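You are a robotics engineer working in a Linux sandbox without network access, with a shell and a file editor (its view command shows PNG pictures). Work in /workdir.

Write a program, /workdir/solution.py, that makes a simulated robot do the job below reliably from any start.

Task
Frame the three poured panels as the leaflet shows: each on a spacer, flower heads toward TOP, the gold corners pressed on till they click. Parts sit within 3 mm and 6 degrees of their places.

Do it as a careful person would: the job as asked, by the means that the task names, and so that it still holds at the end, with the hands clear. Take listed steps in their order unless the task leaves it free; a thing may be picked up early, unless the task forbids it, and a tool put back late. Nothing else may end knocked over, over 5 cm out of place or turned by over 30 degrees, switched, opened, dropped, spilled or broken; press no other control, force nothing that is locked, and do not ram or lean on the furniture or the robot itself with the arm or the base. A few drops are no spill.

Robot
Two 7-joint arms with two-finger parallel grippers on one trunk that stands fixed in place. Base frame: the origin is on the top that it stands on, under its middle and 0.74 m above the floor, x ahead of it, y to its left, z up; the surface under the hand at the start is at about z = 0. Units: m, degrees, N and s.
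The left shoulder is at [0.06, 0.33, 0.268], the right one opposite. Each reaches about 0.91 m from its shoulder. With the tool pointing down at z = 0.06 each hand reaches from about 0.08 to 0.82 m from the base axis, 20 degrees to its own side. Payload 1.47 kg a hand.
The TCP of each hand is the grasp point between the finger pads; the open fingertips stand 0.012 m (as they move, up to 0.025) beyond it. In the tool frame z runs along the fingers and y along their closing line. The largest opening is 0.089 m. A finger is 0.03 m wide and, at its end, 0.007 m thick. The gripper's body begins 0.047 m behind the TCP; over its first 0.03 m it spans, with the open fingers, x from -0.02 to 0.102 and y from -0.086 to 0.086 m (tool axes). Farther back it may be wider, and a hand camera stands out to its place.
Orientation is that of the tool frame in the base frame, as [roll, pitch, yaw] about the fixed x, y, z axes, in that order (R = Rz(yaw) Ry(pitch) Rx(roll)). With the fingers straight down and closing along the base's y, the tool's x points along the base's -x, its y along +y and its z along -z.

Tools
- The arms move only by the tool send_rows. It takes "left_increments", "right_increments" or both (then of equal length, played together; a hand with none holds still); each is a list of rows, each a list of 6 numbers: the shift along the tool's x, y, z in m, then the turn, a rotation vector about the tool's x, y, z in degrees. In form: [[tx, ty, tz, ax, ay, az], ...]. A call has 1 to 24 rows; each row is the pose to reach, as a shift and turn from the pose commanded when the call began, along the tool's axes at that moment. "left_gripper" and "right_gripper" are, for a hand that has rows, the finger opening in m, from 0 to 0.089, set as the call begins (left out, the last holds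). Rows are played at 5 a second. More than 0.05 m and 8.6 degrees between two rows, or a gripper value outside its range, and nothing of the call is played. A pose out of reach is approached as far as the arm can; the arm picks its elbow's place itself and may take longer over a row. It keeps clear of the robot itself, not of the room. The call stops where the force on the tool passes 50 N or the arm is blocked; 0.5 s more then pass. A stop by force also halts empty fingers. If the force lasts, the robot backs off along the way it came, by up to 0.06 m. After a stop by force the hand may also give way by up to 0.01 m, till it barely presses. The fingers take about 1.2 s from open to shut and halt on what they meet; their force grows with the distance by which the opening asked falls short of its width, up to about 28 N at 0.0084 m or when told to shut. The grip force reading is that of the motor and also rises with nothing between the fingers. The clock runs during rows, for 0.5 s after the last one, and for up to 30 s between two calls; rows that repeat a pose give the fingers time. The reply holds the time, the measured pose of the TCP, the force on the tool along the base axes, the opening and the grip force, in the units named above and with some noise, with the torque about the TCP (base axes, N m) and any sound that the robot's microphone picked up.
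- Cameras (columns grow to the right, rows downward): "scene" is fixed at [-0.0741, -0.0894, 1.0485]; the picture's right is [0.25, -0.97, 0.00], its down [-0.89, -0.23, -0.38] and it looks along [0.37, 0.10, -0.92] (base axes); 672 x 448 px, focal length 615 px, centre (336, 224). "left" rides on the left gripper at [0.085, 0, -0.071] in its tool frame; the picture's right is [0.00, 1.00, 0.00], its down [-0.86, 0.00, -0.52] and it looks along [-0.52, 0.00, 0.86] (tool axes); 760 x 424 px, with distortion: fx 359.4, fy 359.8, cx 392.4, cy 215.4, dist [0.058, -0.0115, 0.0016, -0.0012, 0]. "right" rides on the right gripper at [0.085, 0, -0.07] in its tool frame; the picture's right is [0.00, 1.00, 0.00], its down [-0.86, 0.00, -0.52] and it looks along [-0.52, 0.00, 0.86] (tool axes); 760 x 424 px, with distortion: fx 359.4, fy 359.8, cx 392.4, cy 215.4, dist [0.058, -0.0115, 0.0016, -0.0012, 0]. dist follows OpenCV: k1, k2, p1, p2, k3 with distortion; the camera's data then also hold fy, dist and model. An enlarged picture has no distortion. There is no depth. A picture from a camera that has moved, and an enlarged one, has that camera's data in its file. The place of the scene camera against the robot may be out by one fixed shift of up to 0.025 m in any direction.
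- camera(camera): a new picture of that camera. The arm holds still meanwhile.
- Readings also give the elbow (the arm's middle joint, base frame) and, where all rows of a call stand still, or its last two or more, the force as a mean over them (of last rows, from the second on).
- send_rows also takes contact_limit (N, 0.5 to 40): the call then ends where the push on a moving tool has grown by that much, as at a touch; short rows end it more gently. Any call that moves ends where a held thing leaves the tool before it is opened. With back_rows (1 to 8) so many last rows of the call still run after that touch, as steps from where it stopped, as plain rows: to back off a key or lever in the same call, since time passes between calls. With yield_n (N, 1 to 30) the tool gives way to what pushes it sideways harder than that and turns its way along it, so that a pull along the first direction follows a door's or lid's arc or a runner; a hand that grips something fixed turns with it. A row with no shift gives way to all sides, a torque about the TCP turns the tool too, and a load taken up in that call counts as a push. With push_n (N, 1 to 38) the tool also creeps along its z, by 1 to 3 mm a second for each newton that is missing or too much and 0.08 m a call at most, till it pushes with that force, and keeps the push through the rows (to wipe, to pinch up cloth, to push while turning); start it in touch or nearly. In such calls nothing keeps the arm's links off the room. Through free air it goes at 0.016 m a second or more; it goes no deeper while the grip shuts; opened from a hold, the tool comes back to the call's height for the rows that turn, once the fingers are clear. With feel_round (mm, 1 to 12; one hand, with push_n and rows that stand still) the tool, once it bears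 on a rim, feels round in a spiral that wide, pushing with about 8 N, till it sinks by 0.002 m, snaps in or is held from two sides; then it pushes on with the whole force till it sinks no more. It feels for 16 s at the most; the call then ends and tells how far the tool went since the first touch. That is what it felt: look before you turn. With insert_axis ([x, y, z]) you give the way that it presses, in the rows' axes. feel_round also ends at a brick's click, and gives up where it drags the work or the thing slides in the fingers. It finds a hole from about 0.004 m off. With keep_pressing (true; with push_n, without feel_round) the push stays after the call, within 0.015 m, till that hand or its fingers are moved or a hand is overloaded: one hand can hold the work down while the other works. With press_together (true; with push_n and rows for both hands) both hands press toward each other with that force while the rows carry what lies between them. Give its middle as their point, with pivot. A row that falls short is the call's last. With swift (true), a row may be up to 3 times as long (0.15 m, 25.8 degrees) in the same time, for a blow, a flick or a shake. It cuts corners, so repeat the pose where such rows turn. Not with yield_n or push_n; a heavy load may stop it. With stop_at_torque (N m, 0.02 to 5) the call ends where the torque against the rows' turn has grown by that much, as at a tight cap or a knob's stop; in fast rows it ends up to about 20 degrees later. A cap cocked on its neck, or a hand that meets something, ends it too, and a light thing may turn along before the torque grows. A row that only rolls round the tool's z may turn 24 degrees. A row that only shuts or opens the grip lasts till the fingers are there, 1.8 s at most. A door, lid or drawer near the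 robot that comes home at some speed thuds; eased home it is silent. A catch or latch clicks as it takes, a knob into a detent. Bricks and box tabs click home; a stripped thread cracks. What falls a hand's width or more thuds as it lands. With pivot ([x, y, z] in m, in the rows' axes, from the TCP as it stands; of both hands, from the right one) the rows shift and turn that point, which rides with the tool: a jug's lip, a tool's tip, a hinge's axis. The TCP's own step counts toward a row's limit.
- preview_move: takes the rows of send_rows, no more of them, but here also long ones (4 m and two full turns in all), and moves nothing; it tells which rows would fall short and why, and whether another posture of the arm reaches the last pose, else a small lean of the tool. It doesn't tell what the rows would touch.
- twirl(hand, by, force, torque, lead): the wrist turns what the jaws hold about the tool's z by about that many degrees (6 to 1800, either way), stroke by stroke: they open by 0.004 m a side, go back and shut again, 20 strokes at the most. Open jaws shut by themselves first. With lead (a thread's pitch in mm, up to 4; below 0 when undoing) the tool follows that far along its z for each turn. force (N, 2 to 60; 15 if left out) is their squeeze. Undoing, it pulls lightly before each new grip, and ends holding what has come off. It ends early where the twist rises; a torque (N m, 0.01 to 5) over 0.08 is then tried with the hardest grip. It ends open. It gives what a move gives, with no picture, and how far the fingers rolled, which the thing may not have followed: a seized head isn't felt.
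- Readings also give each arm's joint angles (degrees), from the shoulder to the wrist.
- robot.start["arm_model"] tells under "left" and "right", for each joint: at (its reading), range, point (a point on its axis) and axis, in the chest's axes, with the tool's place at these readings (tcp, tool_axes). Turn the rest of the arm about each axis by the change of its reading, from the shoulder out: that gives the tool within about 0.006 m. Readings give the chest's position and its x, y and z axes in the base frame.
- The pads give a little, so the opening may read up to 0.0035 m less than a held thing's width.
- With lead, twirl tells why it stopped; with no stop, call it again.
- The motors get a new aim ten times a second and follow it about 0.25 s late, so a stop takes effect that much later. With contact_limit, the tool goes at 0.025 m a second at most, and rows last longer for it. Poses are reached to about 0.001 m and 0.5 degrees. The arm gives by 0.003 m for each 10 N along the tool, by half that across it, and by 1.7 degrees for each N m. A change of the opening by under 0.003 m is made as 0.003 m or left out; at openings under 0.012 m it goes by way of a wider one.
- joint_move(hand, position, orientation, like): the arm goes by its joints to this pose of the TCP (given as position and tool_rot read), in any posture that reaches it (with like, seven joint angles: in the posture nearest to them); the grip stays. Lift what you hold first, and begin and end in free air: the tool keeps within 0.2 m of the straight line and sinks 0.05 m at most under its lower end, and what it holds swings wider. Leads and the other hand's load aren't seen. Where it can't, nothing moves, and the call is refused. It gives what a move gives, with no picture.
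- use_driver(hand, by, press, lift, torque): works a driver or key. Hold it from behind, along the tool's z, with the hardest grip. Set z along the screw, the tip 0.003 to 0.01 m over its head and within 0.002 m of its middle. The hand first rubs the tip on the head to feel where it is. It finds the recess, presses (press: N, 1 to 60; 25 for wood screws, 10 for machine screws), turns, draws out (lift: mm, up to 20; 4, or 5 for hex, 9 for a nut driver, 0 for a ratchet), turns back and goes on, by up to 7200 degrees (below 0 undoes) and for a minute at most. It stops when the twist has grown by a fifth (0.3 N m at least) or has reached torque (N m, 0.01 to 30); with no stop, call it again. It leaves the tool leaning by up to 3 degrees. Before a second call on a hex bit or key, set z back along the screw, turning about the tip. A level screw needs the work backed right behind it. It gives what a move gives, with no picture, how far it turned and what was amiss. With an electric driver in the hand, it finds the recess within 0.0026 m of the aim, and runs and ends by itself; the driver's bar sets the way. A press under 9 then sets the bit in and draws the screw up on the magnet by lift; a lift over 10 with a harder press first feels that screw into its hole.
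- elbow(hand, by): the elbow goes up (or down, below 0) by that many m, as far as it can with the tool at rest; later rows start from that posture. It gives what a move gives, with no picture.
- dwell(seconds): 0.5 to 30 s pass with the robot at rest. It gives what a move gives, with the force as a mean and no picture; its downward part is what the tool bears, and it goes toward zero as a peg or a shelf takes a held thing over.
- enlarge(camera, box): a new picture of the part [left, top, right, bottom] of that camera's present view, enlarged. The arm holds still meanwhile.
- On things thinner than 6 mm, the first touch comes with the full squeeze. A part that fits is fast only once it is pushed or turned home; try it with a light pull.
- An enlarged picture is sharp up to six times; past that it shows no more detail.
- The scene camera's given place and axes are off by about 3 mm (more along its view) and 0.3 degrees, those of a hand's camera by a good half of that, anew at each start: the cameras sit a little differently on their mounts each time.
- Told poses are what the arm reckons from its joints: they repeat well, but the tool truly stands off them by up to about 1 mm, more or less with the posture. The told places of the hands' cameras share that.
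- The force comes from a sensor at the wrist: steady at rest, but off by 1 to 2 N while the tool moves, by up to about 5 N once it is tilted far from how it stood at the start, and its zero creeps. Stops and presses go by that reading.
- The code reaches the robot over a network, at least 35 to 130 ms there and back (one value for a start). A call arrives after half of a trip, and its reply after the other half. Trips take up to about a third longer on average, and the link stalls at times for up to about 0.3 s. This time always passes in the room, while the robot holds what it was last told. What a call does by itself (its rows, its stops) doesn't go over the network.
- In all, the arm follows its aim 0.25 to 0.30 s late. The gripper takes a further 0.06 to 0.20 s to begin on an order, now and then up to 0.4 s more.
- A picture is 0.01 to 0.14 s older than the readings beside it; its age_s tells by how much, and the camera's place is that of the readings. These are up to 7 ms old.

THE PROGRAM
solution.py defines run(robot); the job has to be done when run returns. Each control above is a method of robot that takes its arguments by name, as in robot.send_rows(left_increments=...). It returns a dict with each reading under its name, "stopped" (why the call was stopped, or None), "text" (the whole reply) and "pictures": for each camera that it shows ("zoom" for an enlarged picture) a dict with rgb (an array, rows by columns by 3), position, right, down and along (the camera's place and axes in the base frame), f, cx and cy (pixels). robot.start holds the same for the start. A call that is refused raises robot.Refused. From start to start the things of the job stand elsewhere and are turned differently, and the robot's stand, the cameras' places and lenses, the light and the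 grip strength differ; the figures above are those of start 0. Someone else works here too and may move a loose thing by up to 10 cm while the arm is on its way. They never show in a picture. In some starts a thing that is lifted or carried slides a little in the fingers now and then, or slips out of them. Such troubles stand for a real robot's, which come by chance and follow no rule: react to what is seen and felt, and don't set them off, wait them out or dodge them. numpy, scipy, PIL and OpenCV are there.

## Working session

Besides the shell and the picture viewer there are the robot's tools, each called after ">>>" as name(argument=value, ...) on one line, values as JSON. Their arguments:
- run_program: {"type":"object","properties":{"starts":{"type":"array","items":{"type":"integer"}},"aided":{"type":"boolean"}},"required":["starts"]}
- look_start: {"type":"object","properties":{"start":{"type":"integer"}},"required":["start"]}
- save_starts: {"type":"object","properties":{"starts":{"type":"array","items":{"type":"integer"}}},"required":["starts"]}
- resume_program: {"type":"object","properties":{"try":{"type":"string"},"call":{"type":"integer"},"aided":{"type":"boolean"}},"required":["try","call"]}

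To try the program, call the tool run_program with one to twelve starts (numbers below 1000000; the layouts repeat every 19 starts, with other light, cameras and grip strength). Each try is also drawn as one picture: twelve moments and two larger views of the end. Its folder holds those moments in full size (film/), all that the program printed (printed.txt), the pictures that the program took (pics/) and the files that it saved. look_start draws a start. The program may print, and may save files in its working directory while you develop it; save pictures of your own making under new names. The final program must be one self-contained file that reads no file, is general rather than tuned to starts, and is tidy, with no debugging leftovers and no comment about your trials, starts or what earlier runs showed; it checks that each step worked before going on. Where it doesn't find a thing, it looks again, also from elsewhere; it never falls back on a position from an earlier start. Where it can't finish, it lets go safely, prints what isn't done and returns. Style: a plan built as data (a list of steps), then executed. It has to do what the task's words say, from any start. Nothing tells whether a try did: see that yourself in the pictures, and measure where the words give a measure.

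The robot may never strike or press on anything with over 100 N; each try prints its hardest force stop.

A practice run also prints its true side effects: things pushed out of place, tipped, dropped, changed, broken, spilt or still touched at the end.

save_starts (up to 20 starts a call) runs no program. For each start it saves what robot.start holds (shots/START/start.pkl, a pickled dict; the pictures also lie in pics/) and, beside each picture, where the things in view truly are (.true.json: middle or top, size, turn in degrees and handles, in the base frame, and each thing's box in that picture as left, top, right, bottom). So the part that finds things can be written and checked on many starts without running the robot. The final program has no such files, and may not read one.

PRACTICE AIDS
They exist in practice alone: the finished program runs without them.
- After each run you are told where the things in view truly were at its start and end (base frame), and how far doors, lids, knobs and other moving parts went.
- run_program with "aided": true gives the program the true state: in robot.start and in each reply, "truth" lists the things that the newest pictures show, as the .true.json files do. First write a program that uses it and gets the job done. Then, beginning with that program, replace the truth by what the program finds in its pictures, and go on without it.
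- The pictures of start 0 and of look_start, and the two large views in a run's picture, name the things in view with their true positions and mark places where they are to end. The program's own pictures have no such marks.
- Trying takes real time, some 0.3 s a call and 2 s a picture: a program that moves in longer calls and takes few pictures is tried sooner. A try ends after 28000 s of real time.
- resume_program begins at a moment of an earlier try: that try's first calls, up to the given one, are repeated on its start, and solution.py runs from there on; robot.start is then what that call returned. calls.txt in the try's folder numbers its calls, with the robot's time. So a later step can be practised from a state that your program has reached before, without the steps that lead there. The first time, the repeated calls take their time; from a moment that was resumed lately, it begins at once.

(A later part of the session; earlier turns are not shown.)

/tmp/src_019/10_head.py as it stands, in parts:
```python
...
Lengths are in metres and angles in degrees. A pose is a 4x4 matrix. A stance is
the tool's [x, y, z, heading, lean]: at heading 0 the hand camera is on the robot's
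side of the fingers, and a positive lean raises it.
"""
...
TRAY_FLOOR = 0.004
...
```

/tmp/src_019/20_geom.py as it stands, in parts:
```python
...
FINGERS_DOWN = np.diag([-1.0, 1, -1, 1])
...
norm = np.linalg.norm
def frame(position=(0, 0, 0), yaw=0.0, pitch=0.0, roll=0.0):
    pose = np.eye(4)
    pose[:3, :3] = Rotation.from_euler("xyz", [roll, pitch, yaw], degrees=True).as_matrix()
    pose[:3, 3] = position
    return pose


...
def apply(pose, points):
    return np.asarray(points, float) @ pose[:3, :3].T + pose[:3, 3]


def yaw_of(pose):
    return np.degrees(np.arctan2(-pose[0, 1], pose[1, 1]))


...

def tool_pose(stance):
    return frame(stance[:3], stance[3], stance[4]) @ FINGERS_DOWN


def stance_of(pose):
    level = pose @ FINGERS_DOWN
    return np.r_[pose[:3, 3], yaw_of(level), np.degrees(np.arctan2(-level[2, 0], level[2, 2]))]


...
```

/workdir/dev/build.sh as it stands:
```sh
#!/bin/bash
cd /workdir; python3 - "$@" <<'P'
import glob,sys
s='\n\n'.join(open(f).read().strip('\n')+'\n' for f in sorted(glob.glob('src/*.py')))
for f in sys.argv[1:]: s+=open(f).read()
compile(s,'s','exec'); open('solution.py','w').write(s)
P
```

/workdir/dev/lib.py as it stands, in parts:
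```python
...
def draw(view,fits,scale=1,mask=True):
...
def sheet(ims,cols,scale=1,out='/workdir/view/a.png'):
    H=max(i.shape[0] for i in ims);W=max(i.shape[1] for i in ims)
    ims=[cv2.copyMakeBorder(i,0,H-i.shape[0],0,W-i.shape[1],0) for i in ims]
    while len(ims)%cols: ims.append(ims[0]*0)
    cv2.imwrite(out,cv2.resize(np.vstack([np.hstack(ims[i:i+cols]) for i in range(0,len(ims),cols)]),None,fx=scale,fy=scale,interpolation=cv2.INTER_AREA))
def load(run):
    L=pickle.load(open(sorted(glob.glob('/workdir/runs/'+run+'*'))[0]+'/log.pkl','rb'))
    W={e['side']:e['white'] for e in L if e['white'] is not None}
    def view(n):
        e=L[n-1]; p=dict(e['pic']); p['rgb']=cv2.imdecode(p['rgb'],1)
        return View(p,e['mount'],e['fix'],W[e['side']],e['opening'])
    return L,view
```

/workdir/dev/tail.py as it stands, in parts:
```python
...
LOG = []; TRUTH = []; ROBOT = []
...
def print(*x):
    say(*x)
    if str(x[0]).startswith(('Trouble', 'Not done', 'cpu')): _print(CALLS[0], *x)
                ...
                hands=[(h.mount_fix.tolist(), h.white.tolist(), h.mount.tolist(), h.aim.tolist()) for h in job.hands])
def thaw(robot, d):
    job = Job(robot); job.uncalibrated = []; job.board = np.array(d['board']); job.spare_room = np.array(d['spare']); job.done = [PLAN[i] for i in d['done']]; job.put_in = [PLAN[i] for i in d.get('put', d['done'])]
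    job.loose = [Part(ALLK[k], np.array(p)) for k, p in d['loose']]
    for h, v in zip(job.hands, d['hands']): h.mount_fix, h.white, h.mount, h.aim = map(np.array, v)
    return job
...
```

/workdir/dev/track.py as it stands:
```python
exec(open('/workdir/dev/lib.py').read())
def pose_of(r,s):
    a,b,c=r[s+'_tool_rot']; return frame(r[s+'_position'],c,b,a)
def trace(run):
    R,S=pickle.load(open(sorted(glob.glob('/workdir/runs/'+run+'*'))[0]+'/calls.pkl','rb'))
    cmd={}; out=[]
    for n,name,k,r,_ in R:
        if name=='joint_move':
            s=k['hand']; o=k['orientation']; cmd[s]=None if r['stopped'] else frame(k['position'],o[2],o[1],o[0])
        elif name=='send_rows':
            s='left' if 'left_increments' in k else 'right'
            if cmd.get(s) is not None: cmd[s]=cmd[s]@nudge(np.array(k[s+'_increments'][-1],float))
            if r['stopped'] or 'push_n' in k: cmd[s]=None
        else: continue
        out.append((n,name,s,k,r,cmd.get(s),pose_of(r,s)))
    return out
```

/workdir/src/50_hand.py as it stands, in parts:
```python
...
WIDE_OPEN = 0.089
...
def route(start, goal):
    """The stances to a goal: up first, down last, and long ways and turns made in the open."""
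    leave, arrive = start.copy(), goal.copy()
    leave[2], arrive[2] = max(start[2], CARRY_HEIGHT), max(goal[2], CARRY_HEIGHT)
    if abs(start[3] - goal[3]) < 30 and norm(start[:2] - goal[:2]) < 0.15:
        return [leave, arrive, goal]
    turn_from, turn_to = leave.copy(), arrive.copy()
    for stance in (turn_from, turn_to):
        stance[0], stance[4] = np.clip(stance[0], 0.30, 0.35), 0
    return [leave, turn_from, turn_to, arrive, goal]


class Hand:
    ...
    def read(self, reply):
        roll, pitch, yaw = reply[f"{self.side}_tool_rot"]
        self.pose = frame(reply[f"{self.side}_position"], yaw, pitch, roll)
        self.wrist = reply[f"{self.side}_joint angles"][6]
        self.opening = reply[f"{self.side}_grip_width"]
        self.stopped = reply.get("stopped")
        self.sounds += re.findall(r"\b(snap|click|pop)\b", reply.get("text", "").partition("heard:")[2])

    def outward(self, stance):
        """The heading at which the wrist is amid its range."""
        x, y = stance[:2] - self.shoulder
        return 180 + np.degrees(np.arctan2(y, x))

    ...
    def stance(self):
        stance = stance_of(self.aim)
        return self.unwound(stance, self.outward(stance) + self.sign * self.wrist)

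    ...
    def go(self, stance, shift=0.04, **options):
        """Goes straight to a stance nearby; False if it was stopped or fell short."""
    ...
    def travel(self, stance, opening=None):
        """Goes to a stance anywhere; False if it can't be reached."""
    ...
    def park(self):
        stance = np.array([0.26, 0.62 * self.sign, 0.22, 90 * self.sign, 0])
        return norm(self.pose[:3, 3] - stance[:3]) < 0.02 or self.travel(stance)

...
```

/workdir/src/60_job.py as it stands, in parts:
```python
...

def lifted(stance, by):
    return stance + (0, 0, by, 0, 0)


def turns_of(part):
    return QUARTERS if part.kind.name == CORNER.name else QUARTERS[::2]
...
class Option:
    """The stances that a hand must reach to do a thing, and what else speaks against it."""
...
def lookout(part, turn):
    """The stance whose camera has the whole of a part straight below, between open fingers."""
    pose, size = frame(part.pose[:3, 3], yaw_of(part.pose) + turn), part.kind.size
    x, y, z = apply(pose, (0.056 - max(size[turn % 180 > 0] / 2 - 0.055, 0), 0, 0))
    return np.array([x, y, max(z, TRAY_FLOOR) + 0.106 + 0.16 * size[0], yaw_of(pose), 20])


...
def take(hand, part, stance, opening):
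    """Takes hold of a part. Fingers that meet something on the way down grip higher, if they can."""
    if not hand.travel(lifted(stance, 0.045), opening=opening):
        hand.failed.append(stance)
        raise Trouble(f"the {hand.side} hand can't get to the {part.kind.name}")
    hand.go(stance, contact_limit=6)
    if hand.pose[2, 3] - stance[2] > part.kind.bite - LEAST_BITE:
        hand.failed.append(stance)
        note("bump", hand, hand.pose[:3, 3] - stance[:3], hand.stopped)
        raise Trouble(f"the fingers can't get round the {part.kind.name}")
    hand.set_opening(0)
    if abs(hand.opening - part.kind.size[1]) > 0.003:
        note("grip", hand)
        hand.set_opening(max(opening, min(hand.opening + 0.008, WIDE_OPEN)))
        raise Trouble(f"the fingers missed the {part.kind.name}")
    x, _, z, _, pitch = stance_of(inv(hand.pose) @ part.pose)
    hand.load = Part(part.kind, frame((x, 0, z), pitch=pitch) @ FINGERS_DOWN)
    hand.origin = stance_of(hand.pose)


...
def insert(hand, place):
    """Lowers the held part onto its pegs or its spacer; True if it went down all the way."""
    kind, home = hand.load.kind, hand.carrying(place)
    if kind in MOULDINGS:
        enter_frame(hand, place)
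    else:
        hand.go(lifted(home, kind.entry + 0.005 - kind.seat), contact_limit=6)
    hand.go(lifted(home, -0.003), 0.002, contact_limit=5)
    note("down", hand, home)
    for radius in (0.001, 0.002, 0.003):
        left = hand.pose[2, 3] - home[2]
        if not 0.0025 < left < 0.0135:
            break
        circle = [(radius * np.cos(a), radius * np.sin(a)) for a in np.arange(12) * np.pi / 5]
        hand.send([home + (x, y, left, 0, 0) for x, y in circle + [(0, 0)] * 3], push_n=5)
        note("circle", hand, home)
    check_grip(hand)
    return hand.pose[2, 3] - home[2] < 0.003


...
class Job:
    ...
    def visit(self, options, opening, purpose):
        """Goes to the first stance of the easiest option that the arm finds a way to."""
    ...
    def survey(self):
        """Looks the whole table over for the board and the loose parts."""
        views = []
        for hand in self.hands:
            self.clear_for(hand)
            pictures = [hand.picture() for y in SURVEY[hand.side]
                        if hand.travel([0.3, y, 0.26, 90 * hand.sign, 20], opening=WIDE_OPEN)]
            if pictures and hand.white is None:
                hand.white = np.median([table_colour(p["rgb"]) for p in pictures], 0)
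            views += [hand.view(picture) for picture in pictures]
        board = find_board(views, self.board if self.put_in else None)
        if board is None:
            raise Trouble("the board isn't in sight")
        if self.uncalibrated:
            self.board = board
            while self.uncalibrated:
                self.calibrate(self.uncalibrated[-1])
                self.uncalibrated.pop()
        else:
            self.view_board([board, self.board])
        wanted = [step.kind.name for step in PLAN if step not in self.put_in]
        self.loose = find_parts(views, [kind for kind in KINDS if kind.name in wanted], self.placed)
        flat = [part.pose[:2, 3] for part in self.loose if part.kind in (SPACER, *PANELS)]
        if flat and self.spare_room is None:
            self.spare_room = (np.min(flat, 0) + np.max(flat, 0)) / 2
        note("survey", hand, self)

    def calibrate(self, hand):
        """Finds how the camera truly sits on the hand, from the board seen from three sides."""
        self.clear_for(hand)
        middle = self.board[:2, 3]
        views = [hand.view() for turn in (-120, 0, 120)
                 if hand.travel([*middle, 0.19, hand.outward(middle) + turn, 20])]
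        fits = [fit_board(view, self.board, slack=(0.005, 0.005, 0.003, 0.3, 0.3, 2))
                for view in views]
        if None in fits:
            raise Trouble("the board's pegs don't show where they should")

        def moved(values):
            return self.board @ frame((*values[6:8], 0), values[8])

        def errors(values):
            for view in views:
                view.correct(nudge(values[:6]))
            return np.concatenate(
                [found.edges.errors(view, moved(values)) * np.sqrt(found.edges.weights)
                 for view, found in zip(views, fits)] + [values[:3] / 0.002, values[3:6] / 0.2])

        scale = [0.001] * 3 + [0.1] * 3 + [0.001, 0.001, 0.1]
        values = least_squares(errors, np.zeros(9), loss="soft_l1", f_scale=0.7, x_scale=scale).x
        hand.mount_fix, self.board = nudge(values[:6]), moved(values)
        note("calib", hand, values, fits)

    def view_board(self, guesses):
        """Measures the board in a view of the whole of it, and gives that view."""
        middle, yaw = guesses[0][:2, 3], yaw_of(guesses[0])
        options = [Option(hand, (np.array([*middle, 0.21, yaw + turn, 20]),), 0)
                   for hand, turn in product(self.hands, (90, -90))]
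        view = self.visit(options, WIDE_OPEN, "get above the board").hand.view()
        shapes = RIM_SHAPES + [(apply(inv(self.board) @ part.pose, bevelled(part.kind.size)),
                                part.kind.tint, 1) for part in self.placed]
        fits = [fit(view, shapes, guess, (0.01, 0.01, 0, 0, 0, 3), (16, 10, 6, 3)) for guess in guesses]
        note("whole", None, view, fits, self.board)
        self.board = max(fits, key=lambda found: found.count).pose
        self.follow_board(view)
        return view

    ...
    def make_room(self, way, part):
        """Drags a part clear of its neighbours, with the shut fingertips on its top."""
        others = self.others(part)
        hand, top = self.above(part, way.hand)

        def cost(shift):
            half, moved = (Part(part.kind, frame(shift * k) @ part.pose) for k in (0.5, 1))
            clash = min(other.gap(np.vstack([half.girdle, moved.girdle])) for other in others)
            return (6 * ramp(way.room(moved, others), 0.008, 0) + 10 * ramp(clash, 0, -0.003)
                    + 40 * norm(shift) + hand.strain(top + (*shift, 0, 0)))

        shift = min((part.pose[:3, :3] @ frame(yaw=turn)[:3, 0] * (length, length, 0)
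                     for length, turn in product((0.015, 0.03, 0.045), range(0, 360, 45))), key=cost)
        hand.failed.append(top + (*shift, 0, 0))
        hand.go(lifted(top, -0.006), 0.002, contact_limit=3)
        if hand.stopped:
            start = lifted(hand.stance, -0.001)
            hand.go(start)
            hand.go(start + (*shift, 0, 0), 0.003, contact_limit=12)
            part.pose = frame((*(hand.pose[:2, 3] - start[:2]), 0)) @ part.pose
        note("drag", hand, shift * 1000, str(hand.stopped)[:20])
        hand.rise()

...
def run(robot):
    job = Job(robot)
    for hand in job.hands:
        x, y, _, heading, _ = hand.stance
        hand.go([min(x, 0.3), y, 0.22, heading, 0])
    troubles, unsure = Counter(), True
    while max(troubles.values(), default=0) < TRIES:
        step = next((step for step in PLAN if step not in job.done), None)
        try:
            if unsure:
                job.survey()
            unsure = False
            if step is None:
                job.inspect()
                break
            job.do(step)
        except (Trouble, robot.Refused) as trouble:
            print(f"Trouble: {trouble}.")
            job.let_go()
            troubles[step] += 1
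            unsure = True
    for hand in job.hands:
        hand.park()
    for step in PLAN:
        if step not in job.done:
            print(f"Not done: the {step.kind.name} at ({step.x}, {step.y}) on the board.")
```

View /workdir/view/a.png

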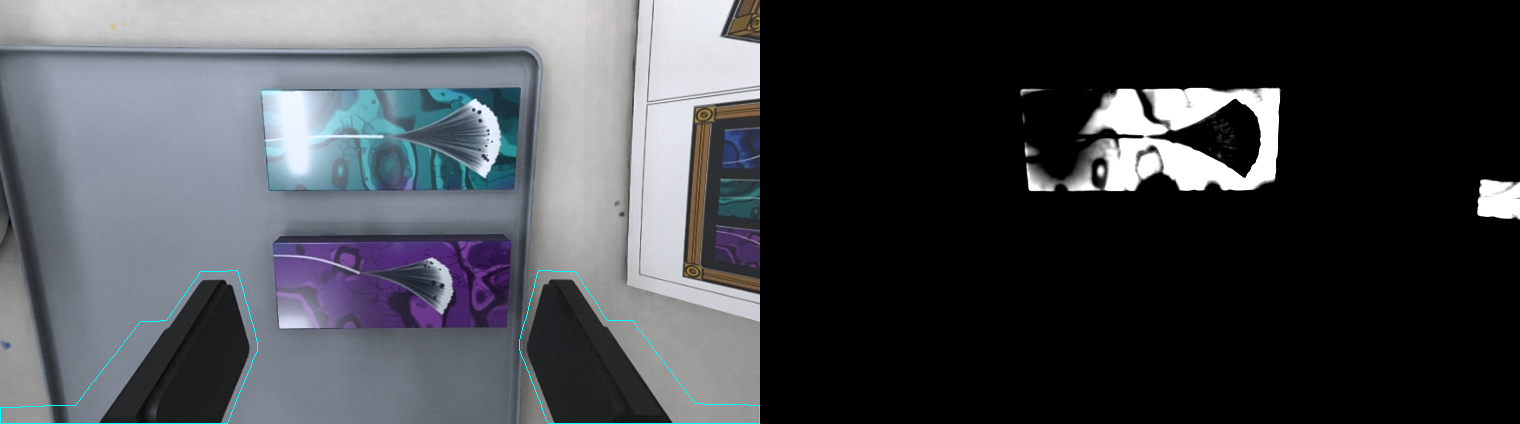

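```bash
cd /workdir && cat > /tmp/a.py <<'E'
exec(open('/workdir/dev/track.py').read())
for run,n0,nm in (('020_start39',310,'purple'),('020_start40',743,'long'),('020_start43',356,'corner'),('020_start44',176,'spacer'),('020_start45',724,'short')):
    R,S=pickle.load(open('runs/'+run+'/calls.pkl','rb')); print(run)
    P=None; seen=0
    for n,name,k,r,_ in R:
        if n0-3<=n<n0+50 and r.get('truth') and 'left_position' in r:
            if P is None: s='left' if 'left_increments' in k else 'right'; P=pose_of(r,s)[:2,3]
            T=[t for t in r['truth'] if 'size' in t and nm in t['name'] and norm(np.array(t['centre'][:2])-P)<0.12]
            if T and (n<=n0+1 or seen<1):
                seen+=n>n0+1
                t=min(T,key=lambda t:norm(np.array(t['centre'][:2])-P)); print('  ',n,name,t['centre'],t['yaw'],t['tilt'],t['foot_top_z'])
L,view=load('020_start45')
n=[i for i,e in enumerate(L,1)][-10]
import re
log=open('runs/020_start45/log.txt').read().split('slipped')[1][:900]; print(log)
n=int(re.search(r'/(\d+) . sight',log).group(1))
sheet([draw(view(n),[],1)],1)
E
rm -f view/a.png; python3 /tmp/a.py
```

```text
020_start39
   307 send_rows [0.393, -0.299, 0.012] 101.0 0 [0.004, 0.02]
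   308 send_rows [0.393, -0.298, 0.012] 101.0 0 [0.004, 0.02]
   309 send_rows [0.389, -0.273, 0.012] 101.0 0 [0.004, 0.02]
   310 send_rows [0.389, -0.273, 0.012] 101.0 0 [0.004, 0.02]
   311 send_rows [0.389, -0.273, 0.012] 101.0 0 [0.004, 0.02]
   312 send_rows [0.389, -0.273, 0.012] 101.0 0 [0.004, 0.02]
020_start40
   740 send_rows [0.311, 0.427, 0.016] 180.0 0 [0.004, 0.028]
   741 send_rows [0.311, 0.427, 0.016] 180.0 0 [0.004, 0.028]
   742 send_rows [0.311, 0.427, 0.016] 180.0 0 [0.004, 0.028]
   743 send_rows [0.314, 0.426, 0.016] 179.0 0 [0.004, 0.028]
   744 send_rows [0.314, 0.426, 0.016] 179.0 0 [0.004, 0.028]
   745 send_rows [0.314, 0.426, 0.016] 179.0 0 [0.004, 0.028]
020_start43
   353 send_rows [0.423, 0.261, 0.016] 1.0 90 [0.004, 0.028]
   354 send_rows [0.422, 0.262, 0.016] -81.0 90 [0.004, 0.028]
   355 send_rows [0.425, 0.263, 0.016] 15.0 90 [0.004, 0.028]
   356 send_rows [0.43, 0.252, 0.024] 96.0 22 [0.004, 0.045]
   357 send_rows [0.43, 0.252, 0.024] 96.0 22 [0.004, 0.045]
   358 send_rows [0.43, 0.252, 0.024] 96.0 22 [0.004, 0.045]
020_start44
   173 send_rows [0.232, -0.38, 0.011] -90.0 0 [0.004, 0.018]
   174 send_rows [0.232, -0.38, 0.011] -90.0 0 [0.004, 0.018]
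   175 send_rows [0.232, -0.379, 0.011] -90.0 0 [0.004, 0.018]
   176 send_rows [0.249, -0.38, 0.011] -91.0 0 [0.004, 0.018]
   177 send_rows [0.249, -0.38, 0.011] -91.0 0 [0.004, 0.018]
   178 send_rows [0.249, -0.38, 0.011] -91.0 0 [0.004, 0.018]
020_start45
   721 send_rows [0.312, 0.329, 0.016] 180.0 0 [0.004, 0.028]
   722 send_rows [0.312, 0.329, 0.016] 180.0 0 [0.004, 0.028]
   723 send_rows [0.312, 0.327, 0.016] 180.0 0 [0.004, 0.028]
   724 send_rows [0.319, 0.315, 0.014] 172.0 88 [0.004, 0.023]
   725 send_rows [0.319, 0.315, 0.013] 172.0 90 [0.004, 0.022]
   726 send_rows [0.319, 0.315, 0.013] 172.0 90 [0.004, 0.022]
 out of the fingers.
763/72   whole  ([0.3, 46.6, 0.0], 188, 0.17) ([0.2, 0.2, 0.0], 523, 0.51)
763/72   board  [-0.7 -0.6 -0. ] 30 0.97
763/72 L survey [0.3  0.03] -90 sho(318,314,171)
---- call 763 step 13 short moulding
763/72 L way    short moulding 0 180 0 0 0.5
767/73 L sight  short moulding [317. 314.  40.] 0.59 err [12.7 -2.2] yaw 0 tilt 90 z [0.004, 0.022]
767/73 L way    short moulding 0 180 0 0 0.6
773/73 L grip   0.0
Trouble: the fingers missed the short moulding.
813/81   whole  ([0.6, 48.0, 0.2], 183, 0.17) ([0.6, 0.6, 0.1], 525, 0.51)
813/81   board  [-0.5 -0.4 -0. ] 30 0.97
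813/81 L survey [0.3  0.03] -90 sho(318,314,171)
---- call 813 step 13 short moulding
813/81 L way    short moulding 0 180 0 0 0.5
817/82 L sight  short moulding [317. 314.  45.] 0.61 err [14.4 -2. ] yaw 0 tilt 90 z [0.004, 0.022]
817/82 L way    short moulding 0 180 0 0 0.6
823/82 L grip   0.0
Trouble
```

View /workdir/view/a.png

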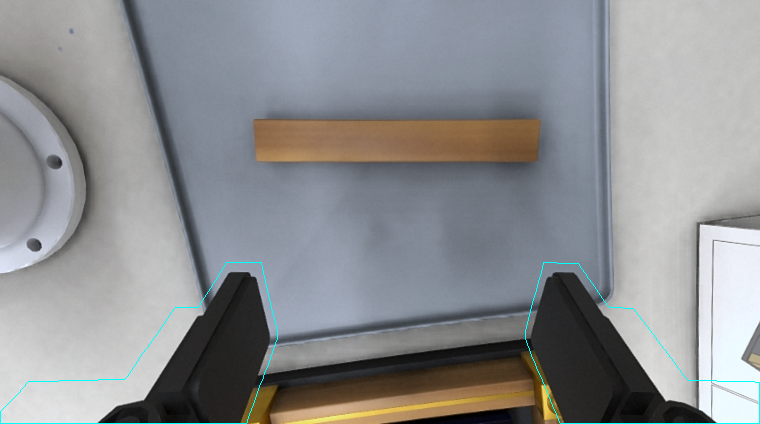

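```bash
cd /workdir && cp -r src /tmp/src_020 && python3 - <<'E'
def sub(path, old, new, n=1):
    s=open(path).read(); assert s.count(old)==n, (path, old, s.count(old)); open(path,'w').write(s.replace(old,new))
G='src/20_geom.py'; H='src/50_hand.py'; J='src/60_job.py'; D='src/10_head.py'
sub(D,"the tool's [x, y, z, heading, lean]: at heading 0 the hand camera is on the robot's\nside of the fingers, and a positive lean raises it.","the tool's [x, y, z, heading, lean, roll]: at heading 0 the hand camera is on the\nrobot's side of the fingers, and a positive lean raises it.")
sub(G,'''def tool_pose(stance):
    return frame(stance[:3], stance[3], stance[4]) @ FINGERS_DOWN


def stance_of(pose):
    level = pose @ FINGERS_DOWN
    return np.r_[pose[:3, 3], yaw_of(level), np.degrees(np.arctan2(-level[2, 0], level[2, 2]))]
''','''def stance_at(x, y, z, heading, lean=0):
    return np.array([x, y, z, heading, lean, 0], float)


def shifted(stance, x, y, z=0):
    return stance + (x, y, z, 0, 0, 0)


def lifted(stance, by):
    return shifted(stance, 0, 0, by)


def tool_pose(stance):
    return frame(stance[:3], *stance[3:]) @ FINGERS_DOWN


def stance_of(pose):
    turn = Rotation.from_matrix((pose @ FINGERS_DOWN)[:3, :3])
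    return np.r_[pose[:3, 3], turn.as_euler("ZYX", degrees=True)]
''')
sub(H,"stance[0], stance[4] = np.clip(stance[0], 0.30, 0.35), 0","stance[0], stance[4:] = np.clip(stance[0], 0.30, 0.35), 0")
sub(H,"stance = np.array([0.26, 0.62 * self.sign, 0.22, 90 * self.sign, 0])","stance = stance_at(0.26, 0.62 * self.sign, 0.22, 90 * self.sign)")
sub(J,'''def lifted(stance, by):
    return stance + (0, 0, by, 0, 0)


''','')
sub(J,"return np.array([x, y, max(z, TRAY_FLOOR) + 0.106 + 0.16 * size[0], yaw_of(pose), 20])","return stance_at(x, y, max(z, TRAY_FLOOR) + 0.106 + 0.16 * size[0], yaw_of(pose), 20)")
sub(J,"x, _, z, _, pitch = stance_of(","x, _, z, _, pitch, _ = stance_of(")
sub(J,"[home + (x, y, left, 0, 0) for x, y in","[shifted(home, x, y, left) for x, y in")
sub(J,"hand.travel([0.3, y, 0.26, 90 * hand.sign, 20], opening=WIDE_OPEN)","hand.travel(stance_at(0.3, y, 0.26, 90 * hand.sign, 20), WIDE_OPEN)")
sub(J,"hand.travel([*middle, 0.19, hand.outward(middle) + turn, 20])","hand.travel(stance_at(*middle, 0.19, hand.outward(middle) + turn, 20))")
sub(J,"(np.array([*middle, 0.21, yaw + turn, 20]),)","(stance_at(*middle, 0.21, yaw + turn, 20),)")
sub(J,"top + (*shift, 0, 0)","shifted(top, *shift)",2)
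sub(J,"start + (*shift, 0, 0)","shifted(start, *shift)")
sub(J,'''        x, y, _, heading, _ = hand.stance
        hand.go([min(x, 0.3), y, 0.22, heading, 0])''','''        x, y, _, heading = hand.stance[:4]
        hand.go(stance_at(min(x, 0.3), y, 0.22, heading))''')
E
cat > dev/x3.py <<'E'
def _run(robot):
    job = thaw(robot, STATE)
    part = job.loose[0]; part.pose = frame((0.319, 0.315, 0.004), 172)
    for hand in job.hands: hand.aim = hand.pose
    for turn in (90, 270):
        x, y, z = apply(part.pose @ frame(yaw=turn), (-0.03, 0, 0.085))
        o = job.visit([Option(h, (stance_at(x, y, z, yaw_of(part.pose) + turn),), 0) for h in job.hands], WIDE_OPEN, 'look')
        o.hand.view()
    R, Lh = job.hands
    for s in (1, -1):
        print(Lh.travel(stance_at(0.33, 0.055, 0.18, -90), 0.024))
        print(Lh.go(np.array([0.33, 0.055, 0.18, -90, 0, 45 * s])), REPLIES[-1][3]['left_joint angles'])
        print(R.travel(stance_at(0.33, -0.22, 0.18, 90), 0.042))
        goal = np.array([0.33, -0.055, 0.18, 90, 0, 45 * s])
        pre = stance_of(tool_pose(goal) @ frame((0, 0, -0.05)))
        print(R.go(pre), R.go(goal, contact_limit=6), REPLIES[-1][3]['right_joint angles'], REPLIES[-1][3]['text'][-200:])
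        R.view()
        LOG.append(dict(pic=dict(robot.camera(camera='scene')['pictures']['scene']))) if 0 else cv2.imwrite('scene%d.png' % s, robot.r.camera(camera='scene')['pictures']['scene']['rgb'][:, :, ::-1])
        print(R.go(pre), R.go(stance_at(0.33, -0.22, 0.18, 90)), Lh.go(stance_at(0.33, 0.055, 0.18, -90)))
E
cat > dev/state.py <<'E'
import pickle,sys
R,S=pickle.load(open('/workdir/runs/%s/calls.pkl'%sys.argv[1],'rb'))
open('/tmp/state.py','w').write('\nSTATE = %r\n'%(S[int(sys.argv[2])],))
E
python3 dev/state.py 020_start45 763; dev/build.sh dev/tail.py /tmp/state.py dev/x3.py; sed -n 760,766p runs/020_start45/calls.txt | cut -c1-150
```

```text
760 1165.9 s joint_move
761 1168.6 s joint_move
762 1169.7 s joint_move
763 1169.8 s camera
764 1172.6 s joint_move
765 1174.6 s joint_move
766 1175.8 s joint_move
```

>>> resume_program(try="020_start45", call=763, aided=true)

```text
start 45: the program crashed; ended at 1170 s after 0 calls; force stops 0; side effects: none; picture: runs/021_start45/film.png
truly, at the start (base frame, m): backing board middle [0.299, 0.032, 0.012], turned -90.0 degrees; spacer block middle [0.217, -0.216, 0.011], turned -88.0 degrees; blue canvas panel middle [0.375, -0.382, 0.012], turned -88.0 degrees; spacer block middle [0.219, -0.301, 0.011], turned -88.0 degrees; teal canvas panel middle [0.37, -0.212, 0.012], turned -88.0 degrees; spacer block middle [0.234, -0.377, 0.011], turned -54.0 degrees; purple canvas panel middle [0.372, -0.297, 0.012], turned -88.0 degrees; long moulding middle [0.312, 0.425, 0.016], turned -180.0 degrees; long moulding middle [0.312, 0.377, 0.016], turned -180.0 degrees; short moulding middle [0.312, 0.329, 0.016], turned -180.0 degrees; short moulding middle [0.312, 0.281, 0.016],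 turned -180.0 degrees; corner block middle [0.471, 0.217, 0.012], turned 166.0 degrees; corner block middle [0.272, 0.244, 0.016], turned 163.0 degrees; corner block middle [0.342, 0.228, 0.021], turned -90.0 degrees; corner block middle [0.2, 0.246, 0.016], turned 58.0 degrees; triptych leaflet middle [0.599, 0.026, 0.133], turned -90.0 degrees
truly, at the end (base frame, m): backing board middle [0.3, 0.03, 0.012], turned -90.0 degrees; blue canvas panel middle [0.299, 0.099, 0.028], turned -90.0 degrees; teal canvas panel middle [0.3, 0.03, 0.028], turned -90.0 degrees; purple canvas panel middle [0.302, -0.042, 0.028], turned -90.0 degrees; long moulding middle [0.205, 0.028, 0.024], turned 90.0 degrees; long moulding middle [0.395, 0.03, 0.024], turned -90.0 degrees; short moulding middle [0.319, 0.315, 0.013], turned 172.0 degrees; short moulding middle [0.299, 0.153, 0.024], turned -180.0 degrees; corner block middle [0.396, -0.093, 0.029], turned -89.0 degrees; corner block middle [0.394, 0.154, 0.029], turned 0.0 degrees; corner block middle [0.204, 0.152, 0.029], turned -180.0 degrees; corner block middle [0.206, -0.095, 0.029], turned 0.0 degrees; triptych leaflet middle [0.599, 0.026, 0.133], turned -90.0 degrees; moulding tray middle [0.312, 0.325, 0.006], turned -90.0 degrees; panel tray middle [0.304, -0.298, 0.006], turned -88.0 degrees
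0 cpu 0 calls 0 pics 0
Traceback (most recent call last):
  File "solution.py", line 1493, in run
    try: _run(Spy(robot))
         ~~~~^^^^^^^^^^^^
  File "solution.py", line 1500, in _run
    job = thaw(robot, STATE)
  File "solution.py", line 1481, in thaw
    job = Job(robot); job.uncalibrated = []; job.board = np.array(d['board']); job.spare_room = np.array(d['spare']); job.done = [PLAN[i] for i in d['done']]; job.put_in = [PLAN[i] for i in d.get('put', d['done'])]
  File "solution.py", line 993, in __init__
    self.hands = [Hand(robot, side) for side in SURVEY]
                  ~~~~^^^^^^^^^^^^^
  File "solution.py", line 1474, in _hand
    def _hand(s, *a): _init(s, *a); HANDS.append(s)
                      ~~~~~^^^^^^^
  File "solution.py", line 630, in __init__
    self.mount = inv(self.pose) @ camera_pose(robot.start["pictures"][side])
                                              ~~~~~~~~~~~~~~~~~~~~~~~^^^^^^
KeyError: 'right'
```

```bash
cd /workdir && python3 - <<'E'
def sub(path, old, new, n=1):
    s=open(path).read(); assert s.count(old)==n, (path, old, s.count(old)); open(path,'w').write(s.replace(old,new))
sub('dev/tail.py',"def thaw(robot, d):\n","def thaw(robot, d):\n    dummy = dict(right=[1, 0, 0], down=[0, 1, 0], along=[0, 0, 1], position=[0, 0, 0]); robot.start = dict(robot.start, pictures=dict(left=dummy, right=dummy))\n")
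E
dev/build.sh dev/tail.py /tmp/state.py dev/x3.py
```

```text
(no output)
```

>>> resume_program(try="020_start45", call=763, aided=true)

```text
start 45: the program ran to its end; ended at 1226 s after 35 calls; force stops 0; side effects: none; picture: runs/022_start45/film.png
truly, at the start (base frame, m): backing board middle [0.299, 0.032, 0.012], turned -90.0 degrees; spacer block middle [0.217, -0.216, 0.011], turned -88.0 degrees; blue canvas panel middle [0.375, -0.382, 0.012], turned -88.0 degrees; spacer block middle [0.219, -0.301, 0.011], turned -88.0 degrees; teal canvas panel middle [0.37, -0.212, 0.012], turned -88.0 degrees; spacer block middle [0.234, -0.377, 0.011], turned -54.0 degrees; purple canvas panel middle [0.372, -0.297, 0.012], turned -88.0 degrees; long moulding middle [0.312, 0.425, 0.016], turned -180.0 degrees; long moulding middle [0.312, 0.377, 0.016], turned -180.0 degrees; short moulding middle [0.312, 0.329, 0.016], turned -180.0 degrees; short moulding middle [0.312, 0.281, 0.016], turned -180.0 degrees; corner block middle [0.471, 0.217, 0.012], turned 166.0 degrees; corner block middle [0.272, 0.244, 0.016], turned 163.0 degrees; corner block middle [0.342, 0.228, 0.021], turned -90.0 degrees; corner block middle [0.2, 0.246, 0.016], turned 58.0 degrees; triptych leaflet middle [0.599, 0.026, 0.133], turned -90.0 degrees
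truly, at the end (base frame, m): backing board middle [0.3, 0.03, 0.012], turned -90.0 degrees; blue canvas panel middle [0.299, 0.099, 0.028], turned -90.0 degrees; teal canvas panel middle [0.3, 0.03, 0.028], turned -90.0 degrees; purple canvas panel middle [0.302, -0.042, 0.028], turned -90.0 degrees; long moulding middle [0.205, 0.028, 0.024], turned 90.0 degrees; long moulding middle [0.395, 0.03, 0.024], turned -90.0 degrees; short moulding middle [0.319, 0.315, 0.013], turned 172.0 degrees; short moulding middle [0.299, 0.153, 0.024], turned -180.0 degrees; corner block middle [0.396, -0.093, 0.029], turned -89.0 degrees; corner block middle [0.394, 0.154, 0.029], turned 0.0 degrees; corner block middle [0.204, 0.152, 0.029], turned -180.0 degrees; corner block middle [0.206, -0.095, 0.029], turned 0.0 degrees; panel tray middle [0.304, -0.298, 0.006], turned -88.0 degrees; triptych leaflet middle [0.599, 0.026, 0.133], turned -90.0 degrees; moulding tray middle [0.312, 0.325, 0.006], turned -90.0 degrees
33 cpu 0 calls 33 pics 4
```

```bash
cd /workdir; ls; wc -l src/*.py; ls runs | tail -8; ls runs/022_start45 runs/022_start45/pics; cat runs/022_start45/log.txt | tail -40; cat dev/x3.py
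```

```text
dev
pics
runs
shots
solution.py
src
start0
view
   73 src/10_head.py
  100 src/20_geom.py
  197 src/30_view.py
  216 src/40_find.py
  192 src/50_hand.py
  616 src/60_job.py
 1394 total
020_start48
020_start49
020_start50
020_start54
020_start55
020_start56
021_start45
022_start45
runs/022_start45:
calls.pkl
calls.txt
film
film.png
log.pkl
log.txt
pics
printed.txt
scene-1.png
scene1.png
solution.py

runs/022_start45/pics:
826_left.json
826_left.png
831_left.json
831_left.png
835_left.json
835_left.png
847_right.json
847_right.png
848_scene.json
848_scene.png
857_right.json
857_right.png
858_scene.json
858_scene.png
True
True [8.9, -37.0, 51.4, 161.6, -28.6, 21.0, 175.0]
True
True True [25.8, 17.7, 6.3, 106.8, 20.5, 95.4, 117.1] t_elbow: [0.1819, -0.264, 0.5309]
right joints allow a turn about the tool's z of: [60.0, -300.0]
chest position: [0.0, -0.0001, 0.2679]
chest axes: [[1.0, 0.0, 0.0], [0.0, 1.0, 0.0], [0.0, 0.0, 1.0]]
True True True
True
True [36.8, 17.6, -6.1, 106.7, 23.0, 96.5, 114.1]
True
True True [3.1, -43.8, 61.1, 162.8, -6.1, 18.6, 159.1] elbow: [-0.1271, -0.2942, 0.4972]
right joints allow a turn about the tool's z of: [70.0, -360.0]
chest position: [0.0, -0.0001, 0.2679]
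chest axes: [[1.0, 0.0, 0.0], [0.0, 1.0, 0.0], [0.0, 0.0, 1.0]]
True True True
cpu 0 calls 33 pics 4
def _run(robot):
    job = thaw(robot, STATE)
    part = job.loose[0]; part.pose = frame((0.319, 0.315, 0.004), 172)
    for hand in job.hands: hand.aim = hand.pose
    for turn in (90, 270):
        x, y, z = apply(part.pose @ frame(yaw=turn), (-0.03, 0, 0.085))
        o = job.visit([Option(h, (stance_at(x, y, z, yaw_of(part.pose) + turn),), 0) for h in job.hands], WIDE_OPEN, 'look')
        o.hand.view()
    R, Lh = job.hands
    for s in (1, -1):
        print(Lh.travel(stance_at(0.33, 0.055, 0.18, -90), 0.024))
        print(Lh.go(np.array([0.33, 0.055, 0.18, -90, 0, 45 * s])), REPLIES[-1][3]['left_joint angles'])
        print(R.travel(stance_at(0.33, -0.22, 0.18, 90), 0.042))
        goal = np.array([0.33, -0.055, 0.18, 90, 0, 45 * s])
        pre = stance_of(tool_pose(goal) @ frame((0, 0, -0.05)))
        print(R.go(pre), R.go(goal, contact_limit=6), REPLIES[-1][3]['right_joint angles'], REPLIES[-1][3]['text'][-200:])
        R.view()
        LOG.append(dict(pic=dict(robot.camera(camera='scene')['pictures']['scene']))) if 0 else cv2.imwrite('scene%d.png' % s, robot.r.camera(camera='scene')['pictures']['scene']['rgb'][:, :, ::-1])
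        print(R.go(pre), R.go(stance_at(0.33, -0.22, 0.18, 90)), Lh.go(stance_at(0.33, 0.055, 0.18, -90)))
```

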